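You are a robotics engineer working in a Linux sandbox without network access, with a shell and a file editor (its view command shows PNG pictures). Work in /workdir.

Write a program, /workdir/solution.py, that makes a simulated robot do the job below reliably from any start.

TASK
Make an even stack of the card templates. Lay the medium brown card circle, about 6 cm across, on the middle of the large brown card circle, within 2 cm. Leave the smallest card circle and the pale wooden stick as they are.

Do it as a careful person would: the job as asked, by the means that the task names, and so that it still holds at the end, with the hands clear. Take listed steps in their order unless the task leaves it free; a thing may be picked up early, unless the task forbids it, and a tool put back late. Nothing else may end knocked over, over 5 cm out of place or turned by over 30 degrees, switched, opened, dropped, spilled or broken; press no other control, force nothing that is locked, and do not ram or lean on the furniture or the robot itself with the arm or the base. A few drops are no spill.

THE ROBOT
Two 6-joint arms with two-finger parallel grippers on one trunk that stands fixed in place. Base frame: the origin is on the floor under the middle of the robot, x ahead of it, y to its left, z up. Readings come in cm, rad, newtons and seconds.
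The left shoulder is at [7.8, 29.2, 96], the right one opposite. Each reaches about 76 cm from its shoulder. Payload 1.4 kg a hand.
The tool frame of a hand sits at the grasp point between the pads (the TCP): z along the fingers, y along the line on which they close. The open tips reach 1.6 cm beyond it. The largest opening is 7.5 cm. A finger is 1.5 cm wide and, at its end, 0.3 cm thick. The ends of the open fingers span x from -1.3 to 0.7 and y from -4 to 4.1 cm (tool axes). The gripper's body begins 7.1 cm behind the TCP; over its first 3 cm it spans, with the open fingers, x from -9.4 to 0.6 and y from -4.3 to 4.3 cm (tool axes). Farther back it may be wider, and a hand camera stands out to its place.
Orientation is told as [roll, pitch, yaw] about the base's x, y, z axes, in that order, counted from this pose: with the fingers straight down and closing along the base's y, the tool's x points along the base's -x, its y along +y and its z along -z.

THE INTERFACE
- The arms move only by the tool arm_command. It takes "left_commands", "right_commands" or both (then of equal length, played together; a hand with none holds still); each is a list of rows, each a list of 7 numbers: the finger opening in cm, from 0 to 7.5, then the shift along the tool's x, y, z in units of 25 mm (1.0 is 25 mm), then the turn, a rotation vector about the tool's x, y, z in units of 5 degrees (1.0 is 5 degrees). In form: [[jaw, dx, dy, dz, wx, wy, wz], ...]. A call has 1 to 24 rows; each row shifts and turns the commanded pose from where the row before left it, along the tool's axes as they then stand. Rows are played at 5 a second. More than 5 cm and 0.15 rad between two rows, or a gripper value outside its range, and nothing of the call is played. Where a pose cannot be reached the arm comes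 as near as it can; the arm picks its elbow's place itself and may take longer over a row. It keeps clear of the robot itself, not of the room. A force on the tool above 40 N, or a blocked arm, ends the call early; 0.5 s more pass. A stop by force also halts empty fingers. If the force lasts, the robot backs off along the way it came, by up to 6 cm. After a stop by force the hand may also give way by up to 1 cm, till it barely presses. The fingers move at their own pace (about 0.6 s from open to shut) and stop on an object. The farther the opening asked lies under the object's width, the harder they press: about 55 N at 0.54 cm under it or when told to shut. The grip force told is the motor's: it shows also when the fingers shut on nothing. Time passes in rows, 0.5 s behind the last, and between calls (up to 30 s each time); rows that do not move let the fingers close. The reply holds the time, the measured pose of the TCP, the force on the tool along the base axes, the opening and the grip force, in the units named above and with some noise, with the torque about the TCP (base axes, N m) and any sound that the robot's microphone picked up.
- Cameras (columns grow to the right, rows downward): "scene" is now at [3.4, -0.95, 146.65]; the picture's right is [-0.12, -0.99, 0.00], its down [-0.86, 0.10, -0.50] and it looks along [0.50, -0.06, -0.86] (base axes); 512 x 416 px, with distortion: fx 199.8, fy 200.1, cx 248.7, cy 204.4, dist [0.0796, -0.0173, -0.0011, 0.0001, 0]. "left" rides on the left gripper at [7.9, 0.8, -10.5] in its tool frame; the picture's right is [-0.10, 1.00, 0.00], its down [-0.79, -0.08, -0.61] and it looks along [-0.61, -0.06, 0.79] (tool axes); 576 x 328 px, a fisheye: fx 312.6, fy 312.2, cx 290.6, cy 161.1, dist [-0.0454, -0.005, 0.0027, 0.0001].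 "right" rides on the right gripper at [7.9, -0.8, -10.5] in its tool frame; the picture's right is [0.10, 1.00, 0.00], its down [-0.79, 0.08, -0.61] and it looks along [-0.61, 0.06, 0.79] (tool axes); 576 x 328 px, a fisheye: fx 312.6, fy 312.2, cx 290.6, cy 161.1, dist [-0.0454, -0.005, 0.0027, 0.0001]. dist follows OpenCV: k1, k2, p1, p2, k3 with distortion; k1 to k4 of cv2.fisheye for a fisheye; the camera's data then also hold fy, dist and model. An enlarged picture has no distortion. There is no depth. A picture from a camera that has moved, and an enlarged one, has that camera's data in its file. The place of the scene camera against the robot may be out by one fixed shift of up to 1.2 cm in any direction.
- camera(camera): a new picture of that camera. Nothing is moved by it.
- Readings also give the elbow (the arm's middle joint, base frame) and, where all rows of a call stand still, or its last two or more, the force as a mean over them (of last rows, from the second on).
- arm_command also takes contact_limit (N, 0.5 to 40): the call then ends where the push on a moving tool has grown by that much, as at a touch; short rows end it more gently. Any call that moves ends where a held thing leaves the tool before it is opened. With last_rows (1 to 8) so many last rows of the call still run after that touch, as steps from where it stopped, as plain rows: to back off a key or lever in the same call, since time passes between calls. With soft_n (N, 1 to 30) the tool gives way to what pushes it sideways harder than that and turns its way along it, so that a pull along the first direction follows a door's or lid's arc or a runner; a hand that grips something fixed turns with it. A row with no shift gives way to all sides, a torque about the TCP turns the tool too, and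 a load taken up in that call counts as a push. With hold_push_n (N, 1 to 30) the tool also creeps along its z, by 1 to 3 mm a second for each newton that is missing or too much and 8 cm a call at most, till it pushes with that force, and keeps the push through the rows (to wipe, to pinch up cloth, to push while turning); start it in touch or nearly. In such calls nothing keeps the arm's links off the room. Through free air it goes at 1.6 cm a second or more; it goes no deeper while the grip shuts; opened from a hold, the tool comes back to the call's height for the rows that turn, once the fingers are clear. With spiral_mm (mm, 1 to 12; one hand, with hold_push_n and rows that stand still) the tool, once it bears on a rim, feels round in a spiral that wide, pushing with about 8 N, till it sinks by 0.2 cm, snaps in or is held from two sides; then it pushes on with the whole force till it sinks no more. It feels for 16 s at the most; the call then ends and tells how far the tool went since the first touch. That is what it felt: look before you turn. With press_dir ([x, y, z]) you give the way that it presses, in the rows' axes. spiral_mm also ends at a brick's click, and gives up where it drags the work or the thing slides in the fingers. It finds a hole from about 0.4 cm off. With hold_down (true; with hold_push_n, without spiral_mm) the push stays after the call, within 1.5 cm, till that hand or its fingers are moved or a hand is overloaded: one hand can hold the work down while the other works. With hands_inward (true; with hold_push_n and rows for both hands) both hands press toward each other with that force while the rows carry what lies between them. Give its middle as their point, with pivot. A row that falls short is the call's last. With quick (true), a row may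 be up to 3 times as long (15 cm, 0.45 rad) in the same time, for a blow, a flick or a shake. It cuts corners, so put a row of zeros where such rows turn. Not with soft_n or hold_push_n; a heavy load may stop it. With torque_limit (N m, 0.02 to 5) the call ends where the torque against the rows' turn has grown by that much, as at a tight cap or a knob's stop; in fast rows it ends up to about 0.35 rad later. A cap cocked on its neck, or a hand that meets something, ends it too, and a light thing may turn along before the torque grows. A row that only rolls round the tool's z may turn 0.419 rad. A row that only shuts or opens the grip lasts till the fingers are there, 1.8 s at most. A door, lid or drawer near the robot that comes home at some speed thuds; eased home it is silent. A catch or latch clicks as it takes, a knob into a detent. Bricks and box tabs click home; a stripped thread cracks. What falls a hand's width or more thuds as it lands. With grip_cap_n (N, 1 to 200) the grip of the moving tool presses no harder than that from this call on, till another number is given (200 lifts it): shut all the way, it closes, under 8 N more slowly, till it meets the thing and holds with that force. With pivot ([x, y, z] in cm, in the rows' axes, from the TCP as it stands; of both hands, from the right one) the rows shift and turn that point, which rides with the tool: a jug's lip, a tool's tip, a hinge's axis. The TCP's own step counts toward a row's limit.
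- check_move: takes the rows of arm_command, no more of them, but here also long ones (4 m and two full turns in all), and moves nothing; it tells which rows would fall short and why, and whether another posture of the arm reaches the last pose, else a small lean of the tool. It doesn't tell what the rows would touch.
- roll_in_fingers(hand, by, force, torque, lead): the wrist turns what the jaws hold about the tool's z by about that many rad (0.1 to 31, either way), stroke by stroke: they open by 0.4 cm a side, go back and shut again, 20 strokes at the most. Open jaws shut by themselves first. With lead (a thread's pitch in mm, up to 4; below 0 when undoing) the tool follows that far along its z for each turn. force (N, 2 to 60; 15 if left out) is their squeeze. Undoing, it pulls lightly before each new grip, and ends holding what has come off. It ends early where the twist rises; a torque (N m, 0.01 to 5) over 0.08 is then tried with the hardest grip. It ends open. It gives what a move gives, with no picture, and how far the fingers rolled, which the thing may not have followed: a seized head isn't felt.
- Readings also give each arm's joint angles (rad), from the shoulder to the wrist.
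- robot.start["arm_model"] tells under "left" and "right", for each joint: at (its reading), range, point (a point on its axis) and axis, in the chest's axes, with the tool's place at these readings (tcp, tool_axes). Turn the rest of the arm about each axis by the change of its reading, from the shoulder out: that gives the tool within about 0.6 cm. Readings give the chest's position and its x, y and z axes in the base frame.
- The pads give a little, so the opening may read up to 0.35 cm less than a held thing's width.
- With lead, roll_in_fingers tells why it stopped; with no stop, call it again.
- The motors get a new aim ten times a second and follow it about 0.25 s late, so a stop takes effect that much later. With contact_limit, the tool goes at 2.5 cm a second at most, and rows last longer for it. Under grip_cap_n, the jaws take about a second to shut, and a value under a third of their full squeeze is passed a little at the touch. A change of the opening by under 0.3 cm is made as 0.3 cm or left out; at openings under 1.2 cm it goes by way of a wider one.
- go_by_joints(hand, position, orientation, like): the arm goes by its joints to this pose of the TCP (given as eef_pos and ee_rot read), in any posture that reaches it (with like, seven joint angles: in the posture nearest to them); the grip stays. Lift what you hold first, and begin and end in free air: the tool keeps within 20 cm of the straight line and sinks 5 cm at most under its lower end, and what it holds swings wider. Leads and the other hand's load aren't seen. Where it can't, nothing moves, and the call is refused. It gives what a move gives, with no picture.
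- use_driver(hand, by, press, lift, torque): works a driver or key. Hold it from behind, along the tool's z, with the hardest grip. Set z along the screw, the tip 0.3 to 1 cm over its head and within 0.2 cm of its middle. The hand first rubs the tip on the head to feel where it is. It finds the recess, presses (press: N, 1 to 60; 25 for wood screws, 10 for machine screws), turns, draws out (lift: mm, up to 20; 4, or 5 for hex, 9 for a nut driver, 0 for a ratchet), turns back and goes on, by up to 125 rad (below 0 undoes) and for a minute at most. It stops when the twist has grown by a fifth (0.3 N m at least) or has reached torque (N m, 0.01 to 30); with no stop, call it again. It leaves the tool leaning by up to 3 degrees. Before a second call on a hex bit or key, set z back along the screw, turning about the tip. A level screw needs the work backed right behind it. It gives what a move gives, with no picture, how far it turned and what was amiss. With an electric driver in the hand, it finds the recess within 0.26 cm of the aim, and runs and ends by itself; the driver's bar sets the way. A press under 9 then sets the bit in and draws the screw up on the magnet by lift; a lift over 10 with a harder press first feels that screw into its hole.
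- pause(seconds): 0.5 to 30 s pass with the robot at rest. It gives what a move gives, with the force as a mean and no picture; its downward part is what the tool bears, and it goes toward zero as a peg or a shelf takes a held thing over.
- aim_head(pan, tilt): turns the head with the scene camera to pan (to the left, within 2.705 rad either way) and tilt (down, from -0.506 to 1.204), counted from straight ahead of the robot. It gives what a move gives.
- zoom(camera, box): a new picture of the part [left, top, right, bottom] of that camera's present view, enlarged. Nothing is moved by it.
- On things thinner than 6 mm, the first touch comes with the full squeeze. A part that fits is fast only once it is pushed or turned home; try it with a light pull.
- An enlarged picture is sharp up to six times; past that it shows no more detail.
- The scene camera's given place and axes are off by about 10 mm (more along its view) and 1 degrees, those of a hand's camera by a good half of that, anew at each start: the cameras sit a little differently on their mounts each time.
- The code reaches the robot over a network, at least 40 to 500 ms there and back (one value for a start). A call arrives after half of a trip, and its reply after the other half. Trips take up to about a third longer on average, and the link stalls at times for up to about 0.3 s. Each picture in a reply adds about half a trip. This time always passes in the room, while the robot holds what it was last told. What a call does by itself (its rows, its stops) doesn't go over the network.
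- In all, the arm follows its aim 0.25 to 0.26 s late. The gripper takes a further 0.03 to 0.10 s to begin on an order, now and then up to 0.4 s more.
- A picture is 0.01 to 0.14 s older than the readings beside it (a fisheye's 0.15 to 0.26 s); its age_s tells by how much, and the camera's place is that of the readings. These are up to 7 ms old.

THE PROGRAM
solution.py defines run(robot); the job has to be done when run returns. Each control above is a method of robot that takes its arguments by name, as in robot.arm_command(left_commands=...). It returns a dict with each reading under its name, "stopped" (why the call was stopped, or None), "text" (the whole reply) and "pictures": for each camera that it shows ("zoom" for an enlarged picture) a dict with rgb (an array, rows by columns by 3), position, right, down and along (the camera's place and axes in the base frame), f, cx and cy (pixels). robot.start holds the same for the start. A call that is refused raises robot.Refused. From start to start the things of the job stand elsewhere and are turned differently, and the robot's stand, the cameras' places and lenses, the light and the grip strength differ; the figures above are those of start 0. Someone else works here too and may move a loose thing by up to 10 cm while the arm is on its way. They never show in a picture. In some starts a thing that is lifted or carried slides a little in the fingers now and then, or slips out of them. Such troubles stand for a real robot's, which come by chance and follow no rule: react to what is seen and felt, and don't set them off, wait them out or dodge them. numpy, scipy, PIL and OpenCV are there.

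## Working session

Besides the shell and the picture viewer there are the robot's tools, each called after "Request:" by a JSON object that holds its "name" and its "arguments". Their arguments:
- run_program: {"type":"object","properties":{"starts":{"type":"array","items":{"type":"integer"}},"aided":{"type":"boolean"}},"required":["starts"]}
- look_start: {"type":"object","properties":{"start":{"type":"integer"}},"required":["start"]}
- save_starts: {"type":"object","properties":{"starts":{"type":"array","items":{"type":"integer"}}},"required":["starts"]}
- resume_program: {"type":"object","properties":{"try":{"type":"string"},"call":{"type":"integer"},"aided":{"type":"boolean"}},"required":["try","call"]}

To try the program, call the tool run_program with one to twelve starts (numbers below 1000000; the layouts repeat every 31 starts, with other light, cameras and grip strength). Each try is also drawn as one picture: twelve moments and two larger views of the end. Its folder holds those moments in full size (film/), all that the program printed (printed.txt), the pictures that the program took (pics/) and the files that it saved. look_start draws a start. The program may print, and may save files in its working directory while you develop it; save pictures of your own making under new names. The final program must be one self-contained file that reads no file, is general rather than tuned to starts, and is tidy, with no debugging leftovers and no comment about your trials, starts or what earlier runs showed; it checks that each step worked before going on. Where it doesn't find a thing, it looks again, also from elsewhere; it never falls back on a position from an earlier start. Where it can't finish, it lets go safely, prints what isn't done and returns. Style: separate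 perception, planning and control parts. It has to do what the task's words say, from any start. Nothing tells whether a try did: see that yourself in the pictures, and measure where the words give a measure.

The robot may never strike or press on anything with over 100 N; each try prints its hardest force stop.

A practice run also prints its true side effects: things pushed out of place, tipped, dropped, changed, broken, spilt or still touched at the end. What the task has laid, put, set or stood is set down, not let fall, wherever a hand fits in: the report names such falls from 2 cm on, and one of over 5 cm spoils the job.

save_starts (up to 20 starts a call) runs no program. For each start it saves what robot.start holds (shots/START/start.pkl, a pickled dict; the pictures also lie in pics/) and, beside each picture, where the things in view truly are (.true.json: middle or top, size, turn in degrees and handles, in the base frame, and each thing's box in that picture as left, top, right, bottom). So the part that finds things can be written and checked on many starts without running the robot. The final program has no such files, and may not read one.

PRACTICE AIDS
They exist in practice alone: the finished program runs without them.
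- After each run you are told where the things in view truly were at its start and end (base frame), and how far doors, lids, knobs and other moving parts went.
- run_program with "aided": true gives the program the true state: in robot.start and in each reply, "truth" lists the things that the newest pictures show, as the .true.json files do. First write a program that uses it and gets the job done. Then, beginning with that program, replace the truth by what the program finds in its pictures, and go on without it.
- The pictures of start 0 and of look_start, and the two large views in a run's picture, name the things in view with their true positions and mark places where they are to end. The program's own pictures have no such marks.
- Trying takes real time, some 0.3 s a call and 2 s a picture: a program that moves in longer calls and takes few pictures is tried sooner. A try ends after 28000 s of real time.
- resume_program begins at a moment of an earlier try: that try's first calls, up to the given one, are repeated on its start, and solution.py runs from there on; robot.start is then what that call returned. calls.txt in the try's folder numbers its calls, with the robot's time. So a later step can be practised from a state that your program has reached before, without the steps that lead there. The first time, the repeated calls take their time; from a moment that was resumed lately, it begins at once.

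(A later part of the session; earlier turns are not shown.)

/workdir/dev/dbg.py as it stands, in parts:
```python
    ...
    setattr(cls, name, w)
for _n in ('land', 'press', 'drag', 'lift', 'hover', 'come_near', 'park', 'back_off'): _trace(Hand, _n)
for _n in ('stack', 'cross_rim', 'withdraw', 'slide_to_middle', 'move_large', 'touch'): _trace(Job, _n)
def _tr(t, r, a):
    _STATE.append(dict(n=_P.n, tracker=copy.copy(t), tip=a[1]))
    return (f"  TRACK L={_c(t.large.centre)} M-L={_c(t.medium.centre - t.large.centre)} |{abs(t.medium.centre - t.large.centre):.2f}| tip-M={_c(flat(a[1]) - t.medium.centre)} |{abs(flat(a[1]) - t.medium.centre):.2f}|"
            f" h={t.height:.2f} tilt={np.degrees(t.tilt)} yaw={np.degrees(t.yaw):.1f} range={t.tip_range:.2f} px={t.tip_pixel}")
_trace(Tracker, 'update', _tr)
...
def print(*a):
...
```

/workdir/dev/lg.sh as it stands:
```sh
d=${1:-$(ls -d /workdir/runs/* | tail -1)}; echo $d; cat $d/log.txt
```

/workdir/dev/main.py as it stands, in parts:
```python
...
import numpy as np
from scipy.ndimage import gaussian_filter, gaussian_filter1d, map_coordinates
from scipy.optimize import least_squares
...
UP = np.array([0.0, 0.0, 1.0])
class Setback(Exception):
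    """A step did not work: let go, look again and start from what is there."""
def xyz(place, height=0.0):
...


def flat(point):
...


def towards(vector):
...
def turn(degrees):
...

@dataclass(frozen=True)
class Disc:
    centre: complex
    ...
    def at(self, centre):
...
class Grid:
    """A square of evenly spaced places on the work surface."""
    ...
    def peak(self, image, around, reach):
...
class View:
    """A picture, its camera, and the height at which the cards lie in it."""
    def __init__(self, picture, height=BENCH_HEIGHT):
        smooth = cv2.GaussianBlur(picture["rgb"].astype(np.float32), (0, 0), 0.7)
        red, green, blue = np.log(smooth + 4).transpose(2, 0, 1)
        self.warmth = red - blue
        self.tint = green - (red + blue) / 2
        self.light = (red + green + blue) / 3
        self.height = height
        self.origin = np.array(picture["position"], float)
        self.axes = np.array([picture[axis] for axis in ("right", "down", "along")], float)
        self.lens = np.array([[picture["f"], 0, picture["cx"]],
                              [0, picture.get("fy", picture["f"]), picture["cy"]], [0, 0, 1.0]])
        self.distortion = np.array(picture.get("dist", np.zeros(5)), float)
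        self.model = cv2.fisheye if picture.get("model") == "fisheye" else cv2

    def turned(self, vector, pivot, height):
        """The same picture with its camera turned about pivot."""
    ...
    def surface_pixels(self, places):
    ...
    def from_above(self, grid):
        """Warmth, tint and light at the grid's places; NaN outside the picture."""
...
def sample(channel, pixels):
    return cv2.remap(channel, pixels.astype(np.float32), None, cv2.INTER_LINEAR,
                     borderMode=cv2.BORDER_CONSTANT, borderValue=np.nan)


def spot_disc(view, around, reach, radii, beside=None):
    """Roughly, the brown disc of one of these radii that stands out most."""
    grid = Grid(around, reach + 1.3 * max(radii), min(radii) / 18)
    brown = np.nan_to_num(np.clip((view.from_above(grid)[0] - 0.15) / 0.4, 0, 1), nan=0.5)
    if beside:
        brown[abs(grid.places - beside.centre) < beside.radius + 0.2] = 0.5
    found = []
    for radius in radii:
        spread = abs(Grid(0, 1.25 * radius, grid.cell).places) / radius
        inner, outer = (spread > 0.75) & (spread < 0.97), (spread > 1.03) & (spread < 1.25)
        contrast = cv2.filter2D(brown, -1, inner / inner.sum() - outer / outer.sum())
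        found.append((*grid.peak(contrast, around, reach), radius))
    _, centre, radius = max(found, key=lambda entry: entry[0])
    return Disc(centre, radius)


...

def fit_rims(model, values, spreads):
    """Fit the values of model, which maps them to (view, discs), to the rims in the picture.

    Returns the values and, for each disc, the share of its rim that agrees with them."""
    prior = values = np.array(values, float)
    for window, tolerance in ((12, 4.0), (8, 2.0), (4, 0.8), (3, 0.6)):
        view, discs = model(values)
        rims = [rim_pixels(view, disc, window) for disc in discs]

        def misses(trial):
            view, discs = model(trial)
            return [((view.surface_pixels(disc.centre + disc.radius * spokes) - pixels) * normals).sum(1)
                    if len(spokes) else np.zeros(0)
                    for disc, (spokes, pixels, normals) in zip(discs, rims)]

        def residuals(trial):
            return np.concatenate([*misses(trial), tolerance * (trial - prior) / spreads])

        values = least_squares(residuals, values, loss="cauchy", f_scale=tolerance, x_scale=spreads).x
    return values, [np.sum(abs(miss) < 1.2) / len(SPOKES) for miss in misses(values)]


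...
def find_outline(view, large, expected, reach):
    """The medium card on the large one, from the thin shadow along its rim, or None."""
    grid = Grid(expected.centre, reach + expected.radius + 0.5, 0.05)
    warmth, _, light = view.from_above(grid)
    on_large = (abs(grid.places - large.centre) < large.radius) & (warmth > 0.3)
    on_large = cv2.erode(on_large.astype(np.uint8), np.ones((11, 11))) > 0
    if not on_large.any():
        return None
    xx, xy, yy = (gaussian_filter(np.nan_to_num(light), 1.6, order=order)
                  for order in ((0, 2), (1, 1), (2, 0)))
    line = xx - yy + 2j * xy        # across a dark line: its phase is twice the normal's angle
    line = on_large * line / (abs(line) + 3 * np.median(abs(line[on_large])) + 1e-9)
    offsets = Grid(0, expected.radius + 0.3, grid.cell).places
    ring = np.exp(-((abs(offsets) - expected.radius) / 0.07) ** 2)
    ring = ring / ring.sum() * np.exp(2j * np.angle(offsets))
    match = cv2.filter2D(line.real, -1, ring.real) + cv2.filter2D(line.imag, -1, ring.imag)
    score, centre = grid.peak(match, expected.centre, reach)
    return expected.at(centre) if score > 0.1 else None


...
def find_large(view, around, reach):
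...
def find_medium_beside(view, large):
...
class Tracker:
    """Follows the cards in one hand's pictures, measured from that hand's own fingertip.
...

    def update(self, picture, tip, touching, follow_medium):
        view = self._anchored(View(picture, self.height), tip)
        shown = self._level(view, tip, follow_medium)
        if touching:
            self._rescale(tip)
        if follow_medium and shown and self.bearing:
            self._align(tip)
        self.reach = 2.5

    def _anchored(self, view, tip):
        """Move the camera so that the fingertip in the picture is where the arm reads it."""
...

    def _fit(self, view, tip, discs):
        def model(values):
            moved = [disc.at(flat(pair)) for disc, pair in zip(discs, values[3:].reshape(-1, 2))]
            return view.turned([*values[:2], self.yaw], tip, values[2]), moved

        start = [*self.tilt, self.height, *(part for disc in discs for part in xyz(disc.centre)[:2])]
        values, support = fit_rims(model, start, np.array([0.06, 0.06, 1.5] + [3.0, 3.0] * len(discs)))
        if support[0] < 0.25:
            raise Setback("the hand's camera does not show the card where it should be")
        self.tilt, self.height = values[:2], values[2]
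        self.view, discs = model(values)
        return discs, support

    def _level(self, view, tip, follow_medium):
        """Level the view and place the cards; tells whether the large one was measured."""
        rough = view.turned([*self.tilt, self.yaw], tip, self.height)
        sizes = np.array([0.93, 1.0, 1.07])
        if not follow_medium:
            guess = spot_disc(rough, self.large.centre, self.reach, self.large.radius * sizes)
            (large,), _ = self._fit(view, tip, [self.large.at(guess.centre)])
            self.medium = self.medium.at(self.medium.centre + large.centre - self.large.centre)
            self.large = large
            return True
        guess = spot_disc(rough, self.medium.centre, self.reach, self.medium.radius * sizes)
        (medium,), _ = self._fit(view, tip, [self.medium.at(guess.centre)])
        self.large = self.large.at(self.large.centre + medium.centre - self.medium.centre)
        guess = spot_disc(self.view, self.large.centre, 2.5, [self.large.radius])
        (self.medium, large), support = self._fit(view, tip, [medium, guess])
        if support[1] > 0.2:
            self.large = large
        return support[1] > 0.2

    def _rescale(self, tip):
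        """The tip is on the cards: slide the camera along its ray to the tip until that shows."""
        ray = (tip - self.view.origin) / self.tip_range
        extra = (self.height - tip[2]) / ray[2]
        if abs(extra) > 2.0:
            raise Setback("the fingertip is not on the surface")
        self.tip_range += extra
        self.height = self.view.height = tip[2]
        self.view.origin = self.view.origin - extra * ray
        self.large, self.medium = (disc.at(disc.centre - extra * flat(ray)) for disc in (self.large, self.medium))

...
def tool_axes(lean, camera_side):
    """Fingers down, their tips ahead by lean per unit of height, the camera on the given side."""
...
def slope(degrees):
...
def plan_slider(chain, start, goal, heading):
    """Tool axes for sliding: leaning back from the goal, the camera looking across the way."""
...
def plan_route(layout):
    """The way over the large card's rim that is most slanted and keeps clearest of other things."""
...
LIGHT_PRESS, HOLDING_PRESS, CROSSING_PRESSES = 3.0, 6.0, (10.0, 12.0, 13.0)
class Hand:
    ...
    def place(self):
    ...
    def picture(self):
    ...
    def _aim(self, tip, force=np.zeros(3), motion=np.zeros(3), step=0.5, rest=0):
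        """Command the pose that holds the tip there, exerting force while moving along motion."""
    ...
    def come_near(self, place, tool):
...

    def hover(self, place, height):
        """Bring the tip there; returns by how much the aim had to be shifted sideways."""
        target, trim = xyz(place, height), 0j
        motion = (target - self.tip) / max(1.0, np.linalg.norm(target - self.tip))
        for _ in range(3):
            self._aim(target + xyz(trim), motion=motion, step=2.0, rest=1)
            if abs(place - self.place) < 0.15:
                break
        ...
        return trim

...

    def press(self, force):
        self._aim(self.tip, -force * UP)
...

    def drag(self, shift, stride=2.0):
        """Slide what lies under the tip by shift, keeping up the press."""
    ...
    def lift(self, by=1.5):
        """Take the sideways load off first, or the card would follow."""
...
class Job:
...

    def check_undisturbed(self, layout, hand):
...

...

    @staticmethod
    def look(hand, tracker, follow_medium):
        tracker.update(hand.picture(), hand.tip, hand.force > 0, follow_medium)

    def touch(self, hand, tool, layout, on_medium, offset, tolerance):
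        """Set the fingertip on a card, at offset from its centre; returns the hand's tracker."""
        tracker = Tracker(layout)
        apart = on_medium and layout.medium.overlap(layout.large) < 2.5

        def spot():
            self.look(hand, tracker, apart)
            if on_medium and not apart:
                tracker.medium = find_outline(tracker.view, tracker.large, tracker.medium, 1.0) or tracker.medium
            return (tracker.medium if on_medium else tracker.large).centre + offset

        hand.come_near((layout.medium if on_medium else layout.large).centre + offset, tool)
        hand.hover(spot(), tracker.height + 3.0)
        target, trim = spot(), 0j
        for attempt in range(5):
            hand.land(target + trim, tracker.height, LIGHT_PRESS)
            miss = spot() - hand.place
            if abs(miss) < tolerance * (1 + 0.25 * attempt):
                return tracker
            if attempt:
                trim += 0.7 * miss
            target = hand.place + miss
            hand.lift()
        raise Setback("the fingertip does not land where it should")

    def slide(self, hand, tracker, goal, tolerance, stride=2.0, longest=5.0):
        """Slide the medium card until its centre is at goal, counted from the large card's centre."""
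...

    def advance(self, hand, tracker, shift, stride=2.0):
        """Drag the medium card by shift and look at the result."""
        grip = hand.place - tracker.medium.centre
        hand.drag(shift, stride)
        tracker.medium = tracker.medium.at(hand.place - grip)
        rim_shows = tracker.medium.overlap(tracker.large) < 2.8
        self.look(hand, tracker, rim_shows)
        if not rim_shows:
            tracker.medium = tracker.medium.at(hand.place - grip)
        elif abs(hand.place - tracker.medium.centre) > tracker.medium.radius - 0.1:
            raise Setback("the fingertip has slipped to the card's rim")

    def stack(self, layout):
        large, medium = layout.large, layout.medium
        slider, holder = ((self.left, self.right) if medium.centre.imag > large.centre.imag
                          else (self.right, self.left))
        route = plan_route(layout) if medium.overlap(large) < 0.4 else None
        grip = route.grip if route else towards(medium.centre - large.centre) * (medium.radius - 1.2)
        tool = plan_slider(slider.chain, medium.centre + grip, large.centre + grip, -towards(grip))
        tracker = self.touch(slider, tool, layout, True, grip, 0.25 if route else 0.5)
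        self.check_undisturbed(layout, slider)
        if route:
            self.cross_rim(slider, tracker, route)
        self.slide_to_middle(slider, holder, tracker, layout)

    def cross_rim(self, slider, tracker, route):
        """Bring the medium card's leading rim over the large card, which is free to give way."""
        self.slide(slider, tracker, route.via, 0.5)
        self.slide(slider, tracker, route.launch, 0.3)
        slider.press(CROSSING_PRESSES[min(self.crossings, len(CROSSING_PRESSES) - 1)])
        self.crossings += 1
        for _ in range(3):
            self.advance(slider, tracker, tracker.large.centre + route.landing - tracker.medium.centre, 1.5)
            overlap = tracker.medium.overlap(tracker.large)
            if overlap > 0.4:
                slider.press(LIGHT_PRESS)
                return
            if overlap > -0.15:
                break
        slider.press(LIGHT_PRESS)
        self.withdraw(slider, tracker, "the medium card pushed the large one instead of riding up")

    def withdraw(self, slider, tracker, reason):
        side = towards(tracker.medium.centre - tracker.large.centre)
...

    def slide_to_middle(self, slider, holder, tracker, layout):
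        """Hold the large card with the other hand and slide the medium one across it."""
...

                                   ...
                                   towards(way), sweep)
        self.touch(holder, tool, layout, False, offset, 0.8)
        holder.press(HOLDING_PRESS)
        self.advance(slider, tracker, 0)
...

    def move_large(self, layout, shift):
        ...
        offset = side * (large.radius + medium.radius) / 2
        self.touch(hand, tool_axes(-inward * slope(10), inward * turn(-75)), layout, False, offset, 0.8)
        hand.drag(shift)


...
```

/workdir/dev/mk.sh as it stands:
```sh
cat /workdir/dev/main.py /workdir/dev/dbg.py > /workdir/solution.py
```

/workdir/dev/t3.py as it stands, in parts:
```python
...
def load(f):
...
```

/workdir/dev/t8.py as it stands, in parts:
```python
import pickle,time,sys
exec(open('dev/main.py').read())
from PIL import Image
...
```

View /workdir/v0.png

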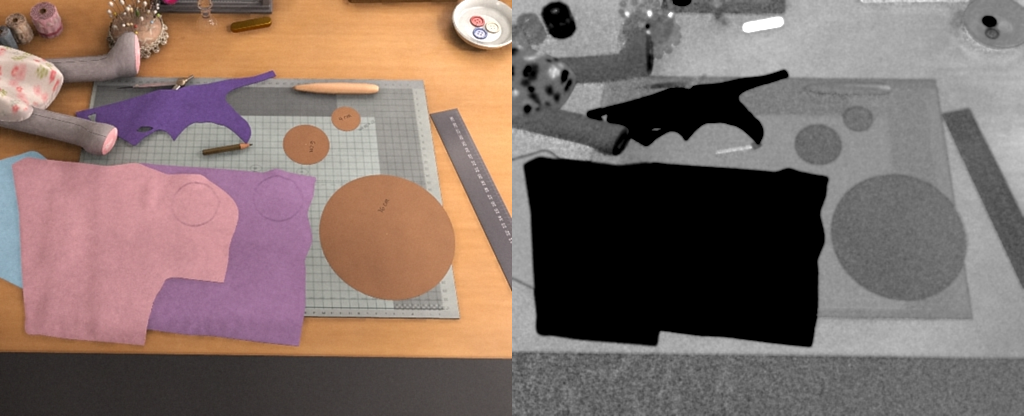

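```bash
cd /workdir && python - <<'EOF'
import re
s=open('dev/main.py').read()
a=s.index('def spot_disc('); b=s.index('def fit_rims(')
new='''def card_edges(warmth, light, blur):
    """A field that points out of a card along its rim: to colder colours or, on wood, to lighter ones."""
    def gradient(channel):
        return blur * (gaussian_filter(channel, blur, order=(0, 1)) + 1j * gaussian_filter(channel, blur, order=(1, 0)))

    on_wood = minimum_filter(np.nan_to_num(warmth), round(6 * blur) + 1) > WARM
    return np.nan_to_num(2 * on_wood * gradient(light) - gradient(warmth))


def ring_match(field, cell, radius, width, order=1):
    """How well the field's phase is order times the outward direction of a ring about each place."""
    offsets = Grid(0, radius + 2.5 * width, cell).places
    ring = np.exp(-((abs(offsets) - radius) / width) ** 2)
    ring = ring / ring.sum() * np.exp(1j * order * np.angle(offsets))
    return cv2.filter2D(field.real, -1, ring.real) + cv2.filter2D(field.imag, -1, ring.imag)


def spot_disc(view, around, reach, radii, beside=None):
    """Roughly, the card of one of these radii that stands out most."""
    grid = Grid(around, reach + 1.3 * max(radii), min(radii) / 24)
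    warmth, _, light = view.from_above(grid)
    edges = card_edges(warmth, light, 1.2)
    edges /= abs(edges) + 0.1
    if beside:
        edges[abs(grid.places - beside.centre) < beside.radius + 0.3] = 0
    found = [(*grid.peak(ring_match(edges, grid.cell, radius, 0.05 * radius), around, reach), radius)
             for radius in radii]
    _, centre, radius = max(found, key=lambda entry: entry[0])
    return Disc(centre, radius)


SPOKES = turn(np.arange(0, 360, 3))


def rim_pixels(view, disc, window):
    """Where the card ends near the disc's rim: the spokes that show it, the pixels, the normals."""
    rim = view.surface_pixels(disc.centre + disc.radius * SPOKES)
    along = view.surface_pixels(disc.centre + disc.radius * SPOKES * turn(1)) - rim
    normals = np.c_[-along[:, 1], along[:, 0]] / (np.linalg.norm(along, axis=1)[:, None] + 1e-9)
    lines = rim[:, None] + normals[:, None] * np.arange(-window, window + 0.1, 0.25)[None, :, None]
    strength = np.nan_to_num(sample(view.edges.real, lines) * normals[:, :1] + sample(view.edges.imag, lines) * normals[:, 1:])
    pixels = lines[np.arange(len(SPOKES)), strength.argmax(axis=1)]
    sides = np.stack([pixels - 4 * normals, pixels + 4 * normals])
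    warmth, light = sample(view.warmth, sides), sample(view.light, sides)
    shown = (strength.max(axis=1) > 0.06) & (warmth[0] > WARM) & (light[0] - light[1] < 0.5)
    return SPOKES[shown], pixels[shown], normals[shown]


'''
s=s[:a]+new+s[b:]
s=s.replace("from scipy.ndimage import gaussian_filter, gaussian_filter1d, map_coordinates","from scipy.ndimage import gaussian_filter, map_coordinates, minimum_filter")
s=s.replace("""        self.height = height
        self.origin = np.array(picture["position"], float)""","""        self.edges = card_edges(self.warmth, self.light, 1.2)
        self.height = height
        self.origin = np.array(picture["position"], float)""")
s=s.replace("""@dataclass(frozen=True)
class Disc:""","""WARM = 0.3                  # log(red / blue) of card and of wood lies above this


@dataclass(frozen=True)
class Disc:""")
s=s.replace("""    offsets = Grid(0, expected.radius + 0.3, grid.cell).places
    ring = np.exp(-((abs(offsets) - expected.radius) / 0.07) ** 2)
    ring = ring / ring.sum() * np.exp(2j * np.angle(offsets))
    match = cv2.filter2D(line.real, -1, ring.real) + cv2.filter2D(line.imag, -1, ring.imag)
    score, centre = grid.peak(match, expected.centre, reach)
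""","""    score, centre = grid.peak(ring_match(line, grid.cell, expected.radius, 0.07, order=2), expected.centre, reach)
""")
s=s.replace("& (warmth > 0.3)\n    on_large","& (warmth > WARM)\n    on_large")
s=s.replace("""    return cv2.remap(channel, pixels""","""    return cv2.remap(np.ascontiguousarray(channel), pixels""")
a=s.index('    def _fit(self, view'); b=s.index('    def _rescale(')
new='''    def _level(self, view, tip, follow_medium):
        """Level the view and place the cards; tells whether both were measured."""
        rough = view.turned([*self.tilt, self.yaw], tip, self.height)
        discs = [self.large, self.medium] if follow_medium else [self.large]
        guesses = [spot_disc(rough, disc.centre, self.reach, disc.radius * np.array([0.94, 1.0, 1.06])).centre
                   for disc in discs]

        def model(values):
            moved = [disc.at(flat(pair)) for disc, pair in zip(discs, values[3:].reshape(-1, 2))]
            return view.turned([*values[:2], self.yaw], tip, values[2]), moved

        values, support = fit_rims(model, [*self.tilt, self.height, *xyz(guesses)[:, :2].ravel()],
                                   np.array([0.05, 0.05, 1.0] + [2.0, 2.0] * len(discs)))
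        if support[-1] < 0.25:
            raise Setback("the hand's camera does not show the card where it should be")
        self.tilt, self.height = values[:2], values[2]
        self.view, found = model(values)
        drift = found[-1].centre - discs[-1].centre
        self.large = found[0] if support[0] > 0.15 else self.large.at(self.large.centre + drift)
        self.medium = self.medium.at(self.medium.centre + drift)
        self.support = support
        return follow_medium and support[0] > 0.15

'''
s=s[:a]+new+s[b:]
s=s.replace("        if follow_medium and shown and self.bearing:","        if shown and self.bearing:")
open('dev/main.py','w').write(s)
EOF
cat > dev/t9.py <<'EOF'
import pickle,sys,numpy as np,cv2,types,time
sys.path.insert(0,'/workdir/dev'); import main as m
np.set_printoptions(precision=2,suppress=True,linewidth=170)
c=lambda z:f"({z.real:.2f},{z.imag:.2f})"
d=pickle.load(open('runs/021_start1/dbg.pkl','rb')); pics=dict(d['pics']); st={s['n']:s for s in d['states']}
w=m.View(pics[5]['zoom']); t0=time.time()
L=m.find_large(w,m.WORK_AREA,m.WORK_REACH); M=m.find_medium_beside(w,L); print(L,M,time.time()-t0)
lay=types.SimpleNamespace(large=L,medium=M)
tr=m.Tracker(lay); last=None
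for n in (8,12,22,34,44,49,52,54,60,65):
    tip=st[n]['tip']
    if n>44: tr.medium=tr.medium.at(tr.medium.centre+m.flat(tip-last))
    last=tip; t0=time.time()
    tr.update(pics[n]['left'],tip,n>12,True)
    print(n,c(tr.large.centre),c(tr.medium.centre-tr.large.centre),'tip-M',c(m.flat(tip)-tr.medium.centre),f"{abs(m.flat(tip)-tr.medium.centre):.2f} h {tr.height:.2f}",np.degrees(tr.tilt),f"{tr.tip_range:.2f}",np.array(tr.support),f"{time.time()-t0:.2f}")
for n,tip in ((68,[26.48,-21.36,87.09]),(96,[25.21,-22.3,86.77])):
    tr=m.Tracker(lay); tr.update(pics[n]['right'],np.array(tip),False,False)
    print(n,c(tr.large.centre),tr.height,np.degrees(tr.tilt),tr.support,tr.tip_pixel)
EOF
python dev/t9.py; cat dev/t8.py | head -40
```

```text
Disc(centre=(33.07835770202687-16.074768203211054j), radius=np.float64(8.315085685240868)) Disc(centre=(46.018256813096905-6.547665870865795j), radius=np.float64(3.0731525667474644)) 0.6657471656799316
8 (33.13,-14.38) (12.90,9.50) tip-M (0.45,4.98) 5.00 h 74.93 [-2.16 -1.52] 14.27 [0.62 0.74] 0.06
12 (33.18,-14.32) (12.88,9.47) tip-M (1.97,1.26) 2.34 h 75.31 [-2.34 -1.58] 14.27 [0.64 1.  ] 0.05
22 (33.21,-14.48) (12.85,9.35) tip-M (2.35,1.50) 2.78 h 75.11 [-2.63 -1.73] 13.83 [0.58 0.91] 0.06
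34 (33.21,-14.55) (12.83,9.42) tip-M (1.67,1.82) 2.47 h 75.18 [-2.63 -1.78] 13.90 [0.63 0.89] 0.05
44 (33.22,-14.43) (12.83,9.35) tip-M (2.34,1.10) 2.59 h 75.12 [-2.64 -1.79] 13.91 [0.61 0.93] 0.06
49 (33.08,-14.49) (11.40,8.40) tip-M (2.52,0.73) 2.63 h 75.18 [-2.64 -1.77] 13.95 [0.62 0.96] 0.06
52 (33.17,-14.38) (9.77,6.99) tip-M (2.74,0.11) 2.74 h 75.18 [-2.62 -1.5 ] 14.05 [0.6  0.88] 0.06
54 (33.27,-14.48) (10.00,6.60) tip-M (2.72,0.13) 2.72 h 75.18 [-2.61 -1.43] 13.96 [0.57 0.92] 0.06
60 (33.19,-14.47) (10.19,3.85) tip-M (2.68,0.11) 2.68 h 75.12 [-2.65 -1.29] 13.86 [0.43 0.78] 0.06
65 (33.37,-14.37) (9.28,3.47) tip-M (2.77,-0.03) 2.77 h 75.25 [-2.85 -1.26] 13.84 [0.39 0.73] 0.06
68 (33.66,-14.92) 75.47043335052665 [-1.56 -0.74] [np.float64(0.4666666666666667)] [290. 139.]
96 (33.51,-14.84) 75.72160128704863 [-1.43 -0.34] [np.float64(0.4583333333333333)] [290. 139.]
import pickle,time,sys
exec(open('dev/main.py').read())
from PIL import Image
tiles=[]
for d in ['019_start2','019_start7','019_start10','020_start1']:
    o=pickle.load(open(f'runs/{d}/survey.pkl','rb'))
    T={t['name']:t for t in o['wide']['truth']}; t0=time.time()
    for name in ('wide','near'):
        v=View(o[name]['pictures']['zoom']); L=find_large(v,WORK_AREA,WORK_REACH); M=find_medium_beside(v,L)
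        print(d,name,np.round([L.centre-flat(T['large card circle']['centre']),L.radius],2),M and np.round([M.centre-L.centre,M.radius],2),round(time.time()-t0,1))
    v=View(o['wide']['pictures']['zoom']); L=find_large(v,WORK_AREA,WORK_REACH); M=find_medium_beside(v,L)
    O=find_outline(View(o['top']['pictures']['zoom']),L,Disc(L.centre,3.05),L.radius); print('  outline',O and np.round(O.centre-L.centre,2),np.subtract(T['medium card circle']['centre'],T['large card circle']['centre']))
    if M:
        lay=Layout(v,L,M); t0=time.time(); r=plan_route(lay); print('  ',np.round([r.via,r.launch,r.landing,r.grip],1),round(time.time()-t0,1))
        px=v.surface_pixels(lay.grid.places).astype(np.float32); im=cv2.remap(o['wide']['pictures']['zoom']['rgb'],px,None,cv2.INTER_LINEAR)
        im[lay.cloth_distance==0]//=2; im[lay.solid_distance==0,0]=255; im=cv2.resize(im,None,fx=2,fy=2)
        P=lambda z: (int((z-lay.grid.places[0,0]).real/.075),int((z-lay.grid.places[0,0]).imag/.075))
        for z in (r.via,r.launch,r.landing,r.landing*0.75,0): cv2.circle(im,P(L.centre+z),int(M.radius/.075),(0,255,0)); cv2.circle(im,P(L.centre+z+r.grip),2,(255,255,0))
        tiles.append(im[::-1][120:-120,120:-120])
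Image.fromarray(np.hstack(tiles)).save('v0.png')
```

```bash
cd /workdir && python - <<'EOF'
s=open('dev/main.py').read()
a=s.index('    def hover(self'); b=s.index('    def press(self')
s=s[:a]+'''    def hover(self, place, height, trim=0j):
        target = xyz(place, height)
        self._aim(target + xyz(trim), motion=target - self.tip, step=1.5, rest=1)

    def land(self, place, height, force):
        """Set the tip down on the surface, which is expected at about this height."""
        trim = 0j
        for above in (2.0, 1.3, 0.7, 0.1):
            self.hover(place, height + above, trim)
            trim += 0.5 * (place - self.place)
        for _ in range(6):
            before = self.tip[2]
            self._aim(xyz(place + trim / 2, before), -force * UP, -0.5 * UP, rest=1)
            if before - self.tip[2] < 0.15:
                self.force = force
                return
        raise Setback(f"the {self.side} fingertip found no surface")

'''+s[b:]
a=s.index('    @staticmethod\n    def look('); b=s.index('    def slide(self')
s=s[:a]+'''    @staticmethod
    def look(hand, tracker, on_medium):
        tracker.update(hand.picture(), hand.tip, hand.force > 0, on_medium)
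        return tracker.medium if on_medium else tracker.large

    def approach(self, hand, tool, layout, on_medium, offset):
        """Hover over a card, at offset from its centre; returns the hand's tracker."""
        tracker = Tracker(layout)
        hand.come_near((layout.medium if on_medium else layout.large).centre + offset, tool)
        hand.hover(self.look(hand, tracker, on_medium).centre + offset, tracker.height + 3.0)
        self.look(hand, tracker, on_medium)
        return tracker

    def set_down(self, hand, tracker, on_medium, offset, tolerance):
        """Put the fingertip on a card at offset from its centre; tolerance is for the distance."""
        card, trim = tracker.medium if on_medium else tracker.large, 0j
        for attempt in range(5):
            hand.land(card.centre + offset + trim, tracker.height, LIGHT_PRESS)
            card = self.look(hand, tracker, on_medium)
            reached = hand.place - card.centre
            if abs(abs(reached) - abs(offset)) < tolerance * (1 + 0.2 * attempt) and abs(reached - offset) < 3 * tolerance:
                return
            if attempt:
                trim += 0.6 * (offset - reached)
            hand.lift()
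        raise Setback("the fingertip does not land where it should")

'''+s[b:]
a=s.index('    def advance(self'); b=s.index('    def withdraw(')
s=s[:a]+'''    def advance(self, hand, tracker, shift, stride=2.0):
        """Drag the medium card by shift and look at the result."""
        grip = hand.place - tracker.medium.centre
        hand.drag(shift, stride)
        tracker.medium = tracker.medium.at(hand.place - grip)
        medium = self.look(hand, tracker, True)
        if abs(hand.place - medium.centre) > medium.radius:
            raise Setback("the fingertip has slipped off the medium card")

    def stack(self, layout):
        large, medium = layout.large, layout.medium
        slider, holder = ((self.left, self.right) if medium.centre.imag > large.centre.imag
                          else (self.right, self.left))
        route = plan_route(layout) if medium.overlap(large) < 0.4 else None
        grip = route.grip if route else towards(medium.centre - large.centre) * (medium.radius - 1.2)
        tool = plan_slider(slider.chain, medium.centre + grip, large.centre + grip, -towards(grip))
        tracker = self.approach(slider, tool, layout, True, grip)
        self.check_undisturbed(layout, slider)
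        self.set_down(slider, tracker, True, grip, 0.25 if route else 0.5)
        if route:
            self.cross_rim(slider, tracker, route)
        self.slide_to_middle(slider, holder, tracker, layout)

    def cross_rim(self, slider, tracker, route):
        """Bring the medium card's leading rim over the large card, which is free to give way."""
        self.slide(slider, tracker, route.via, 0.5)
        self.slide(slider, tracker, route.launch, 0.3)
        grip = (slider.place - tracker.medium.centre) / route.grip
        if abs(np.angle(grip)) > 0.5 or abs(abs(grip) - 1) > 0.12:
            slider.lift()
            self.set_down(slider, tracker, True, route.grip, 0.25)
            self.slide(slider, tracker, route.launch, 0.4)
        slider.press(CROSSING_PRESSES[min(self.crossings, len(CROSSING_PRESSES) - 1)])
        self.crossings += 1
        for _ in range(3):
            self.advance(slider, tracker, tracker.large.centre + route.landing - tracker.medium.centre, 1.5)
            overlap = tracker.medium.overlap(tracker.large)
            if overlap > 0.4:
                slider.press(LIGHT_PRESS)
                return
            if overlap > -0.15:
                break
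        slider.press(LIGHT_PRESS)
        self.withdraw(slider, tracker, "the medium card pushed the large one instead of riding up")

'''+s[b:]
s=s.replace("""        self.touch(holder, tool, layout, False, offset, 0.8)
""","""        self.set_down(holder, self.approach(holder, tool, layout, False, offset), False, offset, 0.7)
""")
s=s.replace("""        self.touch(hand, tool_axes(-inward * slope(10), inward * turn(-75)), layout, False, offset, 0.8)
""","""        tracker = self.approach(hand, tool_axes(-inward * slope(10), inward * turn(-75)), layout, False, offset)
        self.set_down(hand, tracker, False, offset, 0.7)
""")
s=s.replace('''    def update(self, picture, tip, touching, follow_medium):
        view = self._anchored(View(picture, self.height), tip)
        shown = self._level(view, tip, follow_medium)
        if touching:
            self._rescale(tip)
''','''    def update(self, picture, tip, touching, follow_medium):
        rim_shows = follow_medium and self.medium.overlap(self.large) < 3.6
        expected = self.medium
        shown = self._level(self._anchored(View(picture, self.height), tip), tip, rim_shows)
        if follow_medium and not rim_shows:
            expected = expected if touching else self.medium
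            self.medium = find_outline(self.view, self.large, expected, 1.0) or expected
        if touching:
            self._rescale(tip)
''')
open('dev/main.py','w').write(s)
s=open('dev/dbg.py').read()
s=s.replace("'move_large', 'touch')","'move_large', 'approach', 'set_down')").replace("'lift', 'hover', ","'lift', ")
s=s.replace("px={t.tip_pixel}\"","px={t.tip_pixel} sup={np.array(t.support)}\"")
open('dev/dbg.py','w').write(s)
EOF
bash dev/mk.sh
```

```text
(no output)
```

Request:
{"name": "run_program", "arguments": {"starts": [1], "aided": true}}

```text
start 1: the program ran to its end; ended at 88 s after 70 calls; force stops 0; side effects: none; picture: runs/022_start1/film.png
truly, at the start (base frame, cm): medium card circle middle [45.5, -5.7, 75.3], its own corners [[43.3, -3.5, 75.3], [43.3, -7.8, 75.3], [47.6, -7.8, 75.3], [47.7, -3.5, 75.3]], 100% lying open; large card circle middle [33.0, -15.0, 75.3], its own corners [[27.3, -9.3, 75.3], [27.3, -20.7, 75.3], [38.7, -20.7, 75.3], [38.7, -9.3, 75.3]], 100% lying open; wooden stuffing stick middle [54.2, -9.8, 75.9], turned 89.0 degrees; small card circle middle [49.6, -11.1, 75.3], its own corners [[48.2, -9.7, 75.3], [48.2, -12.5, 75.3], [50.9, -12.5, 75.3], [50.9, -9.7, 75.3]], 100% lying open; lilac felt sheet middle [31.4, 6.4, 75.4], its own corners [[21.8, 17.4, 75.3], [19.7, -4.2, 75.1], [40.6, -6.7, 75.4], [39.8, 19.8, 75.4]], 100% lying open; pink felt sheet middle [32.2, 17.8, 75.4], its own corners [[20.7, 26.0, 75.1], [19.6, 12.8, 75.1], [39.0, 5.4, 75.5], [42.0, 32.1, 75.2]], 100% lying open; metal ruler middle [36.1, -28.3, 75.1], turned 14.0 degrees; cutting mat middle [39.6, 0.6, 75.1], turned -90.0 degrees; short pencil middle [44.5, 4.5, 75.7], turned -78.0 degrees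; purple felt offcut middle [50.6, 12.2, 75.5], its own corners [[47.3, 22.8, 75.4], [45.4, 2.1, 75.4], [57.5, -1.3, 75.4], [50.2, 25.2, 75.3]], 100% lying open; small white felt dot middle [36.5, -38.5, 75.1], its own corners [[35.1, -37.1, 75.1], [35.1, -39.9, 75.1], [37.9, -39.9, 75.1], [37.9, -37.1, 75.1]], 100% lying open; pink felt circle middle [30.0, -37.5, 75.1], its own corners [[27.9, -35.4, 75.1], [27.9, -39.6, 75.1], [32.1, -39.6, 75.1], [32.1, -35.4, 75.1]], 100% lying open; drawing compass middle [55.1, 14.9, 75.7], turned -90.0 degrees; doll leg middle [47.4, 29.6, 77.1], turned to -0.0 degrees (shut -12.0, open 85.0); pink felt circle middle [22.8, -38.0, 75.1], its own corners [[20.7, -35.9, 75.1], [20.7, -40.1, 75.1], [24.9, -40.1, 75.1], [24.9, -35.9, 75.1]], 100% lying open; blue felt offcut middle [37.1, 36.1, 75.1], its own corners [[27.6, 31.6, 75.1], [25.5, 26.8, 75.1], [43.6, 28.7, 75.1], [44.7, 54.1, 75.1]], 100% lying open
truly, at the end (base frame, cm): medium card circle middle [32.7, -14.9, 75.4], its own corners [[30.4, -12.9, 75.4], [30.6, -17.2, 75.4], [34.9, -16.9, 75.4], [34.7, -12.6, 75.4]], 100% lying open; large card circle middle [32.7, -14.9, 75.3], its own corners [[26.9, -9.3, 75.3], [27.1, -20.7, 75.3], [38.5, -20.5, 75.3], [38.3, -9.1, 75.3]], 100% lying open; wooden stuffing stick middle [54.2, -9.8, 75.9], turned 89.0 degrees; small card circle middle [49.5, -11.1, 75.3], its own corners [[48.2, -9.7, 75.3], [48.2, -12.5, 75.3], [50.9, -12.5, 75.3], [50.9, -9.8, 75.3]], 100% lying open; pink felt circle middle [30.0, -37.5, 75.1], its own corners [[27.9, -35.4, 75.1], [27.9, -39.6, 75.1], [32.1, -39.6, 75.1], [32.1, -35.4, 75.1]], 100% lying open; pink felt circle middle [22.8, -38.0, 75.1], its own corners [[20.7, -35.9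, 75.1], [20.7, -40.1, 75.1], [24.9, -40.1, 75.1], [24.9, -35.9, 75.1]], 100% lying open; metal ruler middle [36.1, -28.3, 75.1], turned 14.0 degrees; blue felt offcut middle [37.1, 36.1, 75.1], its own corners [[27.6, 31.6, 75.1], [25.5, 26.8, 75.1], [43.6, 28.7, 75.1], [44.7, 54.1, 75.1]], 100% lying open; small white felt dot middle [36.5, -38.5, 75.1], its own corners [[35.1, -37.1, 75.1], [35.1, -39.9, 75.1], [37.9, -39.9, 75.1], [37.9, -37.1, 75.1]], 100% lying open; lilac felt circle middle [30.0, -44.5, 75.1], its own corners [[27.9, -42.4, 75.1], [27.9, -46.6, 75.1], [32.1, -46.6, 75.1], [32.1, -42.4, 75.1]], 100% lying open; doll ear middle [49.5, 49.0, 97.3], turned to 1.1 degrees (shut -60.0, open 60.0); lilac felt circle middle [22.8, -45.0, 75.1], its own corners [[20.7, -42.9, 75.1], [20.7, -47.1, 75.1], [24.9, -47.1, 75.1], [24.9, -42.9, 75.1]], 100% lying open; pink felt sheet middle [32.2, 17.8, 75.4], its own corners [[20.7, 26.0, 75.1], [19.6, 12.8, 75.1], [39.0, 5.4, 75.5], [42.0, 32.1, 75.2]], 100% lying open; rolled felt strip middle [35.7, 46.9, 76.3], its own corners [[37.3, 46.2, 77.4], [36.4, 45.6, 75.2], [34.5, 48.0, 75.4], [35.3, 48.6, 77.5]], 30% lying open; near doll arm middle [46.5, 44.5, 81.7], turned to 0.0 degrees (shut -40.0, open 170.0); doll leg middle [47.4, 29.6, 77.1], turned to -0.0 degrees (shut -12.0, open 85.0)
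truly, parts that move: doll leg turns from -12 (shut) to 85 (open) degrees: -0 at the start, -0 to -0 on the way, -0 at the end; doll ear turns from -60 (shut) to 60 (open) degrees: 0.1 at the start, 0.1 to 1.1 on the way, 1.1 at the end; near doll arm turns from -40 (shut) to 170 (open) degrees: 0 at the start, 0 to 0 on the way, 0 at the end; compass leg turns from 8 (shut) to 90 (open) degrees: 48.1 at the start, 48.1 to 48.1 on the way, 48.1 at the end
The medium card lies 0.1 cm from the middle of the large one.
```

```bash
cd /workdir && bash dev/lg.sh | cut -c1-200
```

```text
/workdir/runs/022_start1
left park(0)
   [1] go_by_joints t=1.3 l n=0 tip=[27.41 31.94 98.29] F=[3.6, -1.2, 1.1] w=7.5
right park(0)
   [2] go_by_joints t=2.6 r n=0 tip=[ 26.98 -31.85  98.29] F=[3.0, 1.3, 2.9] w=7.5
   [3] aim_head t=4.0
   [4] camera t=None TRUE L=(33.00,-15.00) M-L=(12.50,9.30) |15.58| mz=75.3 lz=75.3
   [5] zoom t=None TRUE L=(33.00,-15.00) M-L=(12.50,9.30) |15.58| mz=75.3 lz=75.3
SURVEY L=(33.08,-16.07) r=8.32 M-L=(12.94,9.53) r=3.07 cpu 0.6
 stack(.)
   plan_route (11.51,7.91) (10.08,6.30) (9.93,3.35) (2.10,1.31) cpu 0.2
   plan_slider z=[ 0.12 -0.45 -0.88] x=[-0.67  0.62 -0.41] cpu 0.0
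 approach(left, ., ., True, (2.10,1.31))
left come_near((48.12,-5.24), .)
   [6] go_by_joints t=7.2 l n=0 tip=[46.4  -0.01 86.32] F=[-2.3, 0.4, 1.4] w=7.5
   [7] arm_command t=9.1 l n=4 tip=[46.65  0.04 86.36] F=[-0.5, -0.5, 1.1] w=0.0
   [8] camera t=None TRUE L=(33.00,-15.00) M-L=(12.50,9.30) |15.58| mz=75.3 lz=75.3
  TRACK L=(33.09,-14.35) M-L=(12.90,9.50) |16.02| tip-M=(0.66,4.89) |4.94| h=74.93 tilt=[-2.12 -1.47] yaw=0.1 range=14.26 px=[294.67 129.  ] sup=[0.59 0.71] cpu 0.1
   [9] arm_command t=11.9 l n=8 tip=[48.01 -3.64 78.01] F=[-5.7, 4.1, 0.9] w=0.0
   [10] camera t=None TRUE L=(33.00,-15.00) M-L=(12.50,9.30) |15.58| mz=75.3 lz=75.3
  TRACK L=(33.01,-14.38) M-L=(12.92,9.40) |15.98| tip-M=(2.08,1.35) |2.48| h=75.23 tilt=[-2.33 -1.57] yaw=0.1 range=14.26 px=[294.75 129.  ] sup=[0.62 1.  ] cpu 0.0
   [11] zoom t=None TRUE L=(33.00,-15.00) M-L=(12.50,9.30) |15.58| mz=75.3 lz=75.3
   has_changed False cpu 0.1
 set_down(left, ., True, (2.10,1.31), 0.25)
left land((48.03,-3.67), 75.23, 3.00)
   [12] arm_command t=14.1 l n=2 tip=[47.96 -3.58 77.03] F=[-1.6, 2.7, 0.7] w=0.0
   [13] arm_command t=15.3 l n=2 tip=[48.27 -3.8  76.68] F=[-9.5, 6.0, 1.0] w=0.0
   [14] arm_command t=16.5 l n=2 tip=[48.04 -3.62 76.06] F=[1.7, -0.2, 0.5] w=0.0
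   [15] arm_command t=17.7 l n=2 tip=[47.88 -3.52 75.23] F=[-3.0, 2.4, 2.4] w=0.0
   [16] arm_command t=19.5 l n=5 tip=[47.88 -3.46 75.13] F=[-2.6, 2.0, 5.2] w=0.0
   [17] camera t=None TRUE L=(33.00,-15.00) M-L=(12.50,9.30) |15.58| mz=75.3 lz=75.3
  TRACK L=(33.14,-14.52) M-L=(12.90,9.38) |15.95| tip-M=(1.84,1.67) |2.49| h=75.13 tilt=[-2.6  -1.77] yaw=0.1 range=13.90 px=[295.3 128. ] sup=[0.62 0.9 ] cpu 0.0
 cross_rim(left, ., .)
left drag((-1.38,-1.47), 2.00)
   [18] arm_command t=22.4 l n=8 tip=[46.98 -4.81 75.2 ] F=[6.8, -1.1, 1.5] w=0.0
   [19] arm_command t=23.6 l n=2 tip=[46.57 -5.   75.17] F=[8.2, -4.3, 1.7] w=0.0
   [20] camera t=None TRUE L=(33.00,-15.00) M-L=(11.20,7.80) |13.65| mz=75.3 lz=75.3
  TRACK L=(33.08,-14.49) M-L=(11.61,7.86) |14.02| tip-M=(1.88,1.63) |2.49| h=75.17 tilt=[-2.69 -1.7 ] yaw=0.1 range=13.92 px=[295.3 128. ] sup=[0.63 0.91] cpu 0.0
left drag((-1.53,-1.57), 2.00)
   [21] arm_command t=25.8 l n=5 tip=[45.24 -6.42 75.22] F=[8.2, -4.2, 1.9] w=0.0
   [22] arm_command t=26.8 l n=1 tip=[45.18 -6.44 75.18] F=[5.7, -2.0, 2.0] w=0.0
   [23] camera t=None TRUE L=(33.00,-15.00) M-L=(9.70,6.40) |11.62| mz=75.3 lz=75.3
  TRACK L=(33.16,-14.47) M-L=(10.08,6.46) |11.97| tip-M=(1.94,1.57) |2.49| h=75.18 tilt=[-2.69 -1.5 ] yaw=0.1 range=13.94 px=[295.3 128. ] sup=[0.66 0.87] cpu 0.1
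left press(10.00)
   [24] arm_command t=29.8 l n=9 tip=[45.24 -6.13 75.05] F=[-4.6, 3.8, 8.6] w=0.0
left drag((-0.15,-3.11), 1.50)
   [25] arm_command t=32.4 l n=9 tip=[45.15 -7.43 75.14] F=[4.3, 2.2, 10.5] w=0.0
   [26] arm_command t=34.0 l n=4 tip=[45.24 -8.86 75.09] F=[-4.6, 8.9, 10.4] w=0.0
   [27] arm_command t=35.3 l n=3 tip=[45.12 -9.12 75.1 ] F=[1.5, 4.4, 11.3] w=0.0
   [28] camera t=None TRUE L=(33.00,-15.00) M-L=(9.80,3.70) |10.48| mz=75.4 lz=75.3
  TRACK L=(33.11,-14.39) M-L=(10.12,3.61) |10.75| tip-M=(1.89,1.66) |2.51| h=75.10 tilt=[-2.84 -1.43] yaw=0.1 range=13.84 px=[295.3 128. ] sup=[0.47 0.72] cpu 0.1
left press(3.00)
   [29] arm_command t=38.4 l n=9 tip=[45.35 -9.15 75.21] F=[4.1, -2.8, 2.6] w=0.0
 slide_to_middle(left, right, ., .)
left drag((-1.28,-0.46), 2.00)
   [30] arm_command t=40.3 l n=6 tip=[44.54 -9.61 75.2 ] F=[5.8, -2.7, 2.9] w=0.0
   [31] arm_command t=41.5 l n=2 tip=[44.06 -9.55 75.18] F=[-1.6, 3.1, 2.5] w=0.0
   [32] camera t=None TRUE L=(33.00,-15.00) M-L=(8.60,3.20) |9.18| mz=75.4 lz=75.3
  TRACK L=(33.29,-14.38) M-L=(8.86,3.21) |9.42| tip-M=(1.91,1.62) |2.50| h=75.18 tilt=[-2.87 -1.2 ] yaw=0.1 range=13.86 px=[295.3 128. ] sup=[0.48 0.62] cpu 0.1
   plan_holder (-5.18,-3.61) z=[ 0.14  0.1  -0.98] x=[-0.18  0.98  0.07] cpu 0.1
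 approach(right, ., ., False, (-5.18,-3.61))
right come_near((27.90,-19.69), .)
   [33] go_by_joints t=43.6 r n=0 tip=[ 26.4  -20.93  87.16] F=[3.9, -1.9, 1.5] w=7.5
   [34] arm_command t=45.8 r n=4 tip=[ 26.31 -20.91  87.13] F=[1.7, 0.0, 0.7] w=0.0
   [35] camera t=None TRUE L=(33.00,-15.00) M-L=(8.50,3.20) |9.08| mz=75.4 lz=75.3
  TRACK L=(33.59,-14.70) M-L=(12.94,9.53) |16.07| tip-M=(-20.22,-15.73) |25.62| h=75.68 tilt=[-1.13 -1.03] yaw=0.0 range=14.35 px=[290.5 139. ] sup=[0.47] cpu 0.0
   [36] arm_command t=48.6 r n=8 tip=[ 28.25 -18.34  78.44] F=[0.6, -1.1, 2.1] w=0.0
   [37] camera t=None TRUE L=(33.00,-15.00) M-L=(8.50,3.20) |9.08| mz=75.4 lz=75.3
  TRACK L=(33.21,-15.03) M-L=(12.94,9.53) |16.07| tip-M=(-17.90,-12.84) |22.03| h=75.21 tilt=[-2.1   0.46] yaw=0.0 range=14.35 px=[290. 139.] sup=[0.53] cpu 0.0
 set_down(right, ., False, (-5.18,-3.61), 0.70)
right land((28.03,-18.64), 75.21, 3.00)
   [38] arm_command t=50.5 r n=3 tip=[ 27.82 -18.62  77.02] F=[0.0, 1.5, 2.8] w=0.0
   [39] arm_command t=51.6 r n=2 tip=[ 28.18 -18.54  76.45] F=[-1.9, 0.8, 1.8] w=0.0
   [40] arm_command t=52.8 r n=2 tip=[ 27.88 -18.68  75.82] F=[0.1, 1.3, 2.3] w=0.0
   [41] arm_command t=54.0 r n=2 tip=[ 27.88 -18.6   75.75] F=[-5.9, -1.6, 13.2] w=0.0
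   [42] arm_command t=55.6 r n=4 tip=[ 27.87 -18.68  75.75] F=[0.6, 0.8, 9.4] w=0.0
   [43] camera t=None TRUE L=(33.00,-15.00) M-L=(8.40,3.20) |8.99| mz=75.4 lz=75.3
  TRACK L=(33.08,-14.90) M-L=(12.94,9.53) |16.07| tip-M=(-18.15,-13.30) |22.51| h=75.75 tilt=[-1.95  0.5 ] yaw=0.0 range=14.96 px=[290. 138.] sup=[0.53] cpu 0.0
right press(6.00)
   [44] arm_command t=57.2 r n=2 tip=[ 27.8  -18.62  75.77] F=[3.2, -0.3, 4.6] w=0.0
left drag(0, 2.00)
   [45] camera t=None TRUE L=(33.00,-15.00) M-L=(8.40,3.20) |8.99| mz=75.4 lz=75.3
  TRACK L=(33.44,-14.35) M-L=(8.72,3.17) |9.28| tip-M=(1.90,1.64) |2.51| h=75.18 tilt=[-2.82 -1.13] yaw=0.1 range=13.86 px=[295.33 128.  ] sup=[0.46 0.62] cpu 0.0
left drag((-2.06,-0.75), 2.00)
   [46] arm_command t=59.4 l n=5 tip=[ 42.65 -10.25  75.21] F=[7.0, -2.5, 1.8] w=0.0
   [47] arm_command t=60.6 l n=2 tip=[ 42.15 -10.29  75.18] F=[1.3, 0.4, 1.7] w=0.0
   [48] camera t=None TRUE L=(32.90,-15.00) M-L=(6.70,2.30) |7.08| mz=75.4 lz=75.3
   find_outline (40.35,-12.27) cpu 0.0
  TRACK L=(33.31,-14.22) M-L=(6.90,2.20) |7.24| tip-M=(1.94,1.74) |2.61| h=75.18 tilt=[-2.83 -1.43] yaw=0.1 range=14.19 px=[295.3 128. ] sup=[0.51] cpu 0.1
   find_outline (40.21,-12.02) cpu 0.0
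left drag((-3.33,-1.06), 1.30)
   [49] arm_command t=62.6 l n=3 tip=[ 41.44 -10.68  75.19] F=[5.5, -2.5, 2.9] w=0.0
   [50] arm_command t=63.9 l n=3 tip=[ 40.6  -10.98  75.26] F=[6.3, -2.9, 1.6] w=0.0
   [51] arm_command t=65.3 l n=3 tip=[ 39.35 -11.25  75.27] F=[7.0, -3.7, 1.9] w=0.0
   [52] arm_command t=66.4 l n=2 tip=[ 38.76 -11.39  75.23] F=[3.0, 0.7, 2.7] w=0.0
   [53] camera t=None TRUE L=(32.90,-15.00) M-L=(3.30,1.20) |3.51| mz=75.4 lz=75.3
   find_outline (36.81,-13.03) cpu 0.0
  TRACK L=(33.25,-13.96) M-L=(3.44,1.14) |3.62| tip-M=(2.07,1.43) |2.51| h=75.23 tilt=[-2.81 -1.21] yaw=0.1 range=14.46 px=[294.73 129.  ] sup=[0.7] cpu 0.0
left drag((-3.32,-1.11), 1.30)
   [54] arm_command t=68.0 l n=2 tip=[ 38.25 -11.65  75.29] F=[8.0, -4.7, 2.3] w=0.0
   [55] arm_command t=69.4 l n=3 tip=[ 37.15 -12.04  75.25] F=[5.1, -2.5, 2.2] w=0.0
   [56] arm_command t=71.0 l n=4 tip=[ 35.85 -12.39  75.27] F=[5.8, -3.5, 1.5] w=0.0
   [57] arm_command t=72.2 l n=2 tip=[ 35.44 -12.51  75.27] F=[4.8, -2.1, 2.1] w=0.0
   [58] camera t=None TRUE L=(32.80,-15.00) M-L=(0.00,0.00) |0.00| mz=75.4 lz=75.3
   find_outline (33.43,-13.99) cpu 0.0
  TRACK L=(33.42,-13.91) M-L=(0.02,-0.09) |0.09| tip-M=(2.01,1.49) |2.50| h=75.27 tilt=[-2.84 -0.9 ] yaw=0.1 range=14.45 px=[294.73 129.  ] sup=[0.74] cpu 0.0
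right back_off()
right lift(2.00)
   [59] arm_command t=73.8 r n=2 tip=[ 27.71 -18.56  75.81] F=[2.1, -0.4, 2.3] w=0.0
   [60] arm_command t=75.2 r n=3 tip=[ 27.9  -18.61  77.9 ] F=[0.0, 0.2, -2.9] w=0.0
   [61] arm_command t=77.0 r n=4 tip=[ 26.83 -19.28  85.22] F=[2.7, 2.5, -0.4] w=0.0
left back_off()
left lift(2.00)
   [62] arm_command t=78.4 l n=3 tip=[ 35.5  -12.25  75.33] F=[-4.6, 4.8, 0.6] w=0.0
   [63] arm_command t=80.0 l n=4 tip=[ 35.57 -12.41  77.11] F=[2.0, -2.8, -2.8] w=0.0
   [64] arm_command t=81.8 l n=5 tip=[34.94 -9.37 84.78] F=[2.9, -3.8, -1.6] w=0.0
left park(0)
   [65] go_by_joints t=83.4 l n=0 tip=[27.29 31.84 98.14] F=[5.4, -0.2, 1.7] w=0.0
right park(0)
   [66] go_by_joints t=85.0 r n=0 tip=[ 26.72 -31.67  98.19] F=[-4.9, 2.2, -4.3] w=0.0
   [67] aim_head t=86.3
   [68] camera t=None TRUE L=(32.70,-14.90) M-L=(0.00,0.00) |0.00| mz=75.4 lz=75.3
   [69] zoom t=None TRUE L=(32.70,-14.90) M-L=(0.00,0.00) |0.00| mz=75.4 lz=75.3
   [70] zoom t=None TRUE L=(32.70,-14.90) M-L=(0.00,0.00) |0.00| mz=75.4 lz=75.3
   find_outline (32.67,-15.86) cpu 0.1
SURVEY L=(32.77,-15.96) r=8.32 M-L=(-0.10,0.10) r=3.07 cpu 0.8
PRINT The medium card lies 0.1 cm from the middle of the large one.
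left back_off()
right back_off()
```

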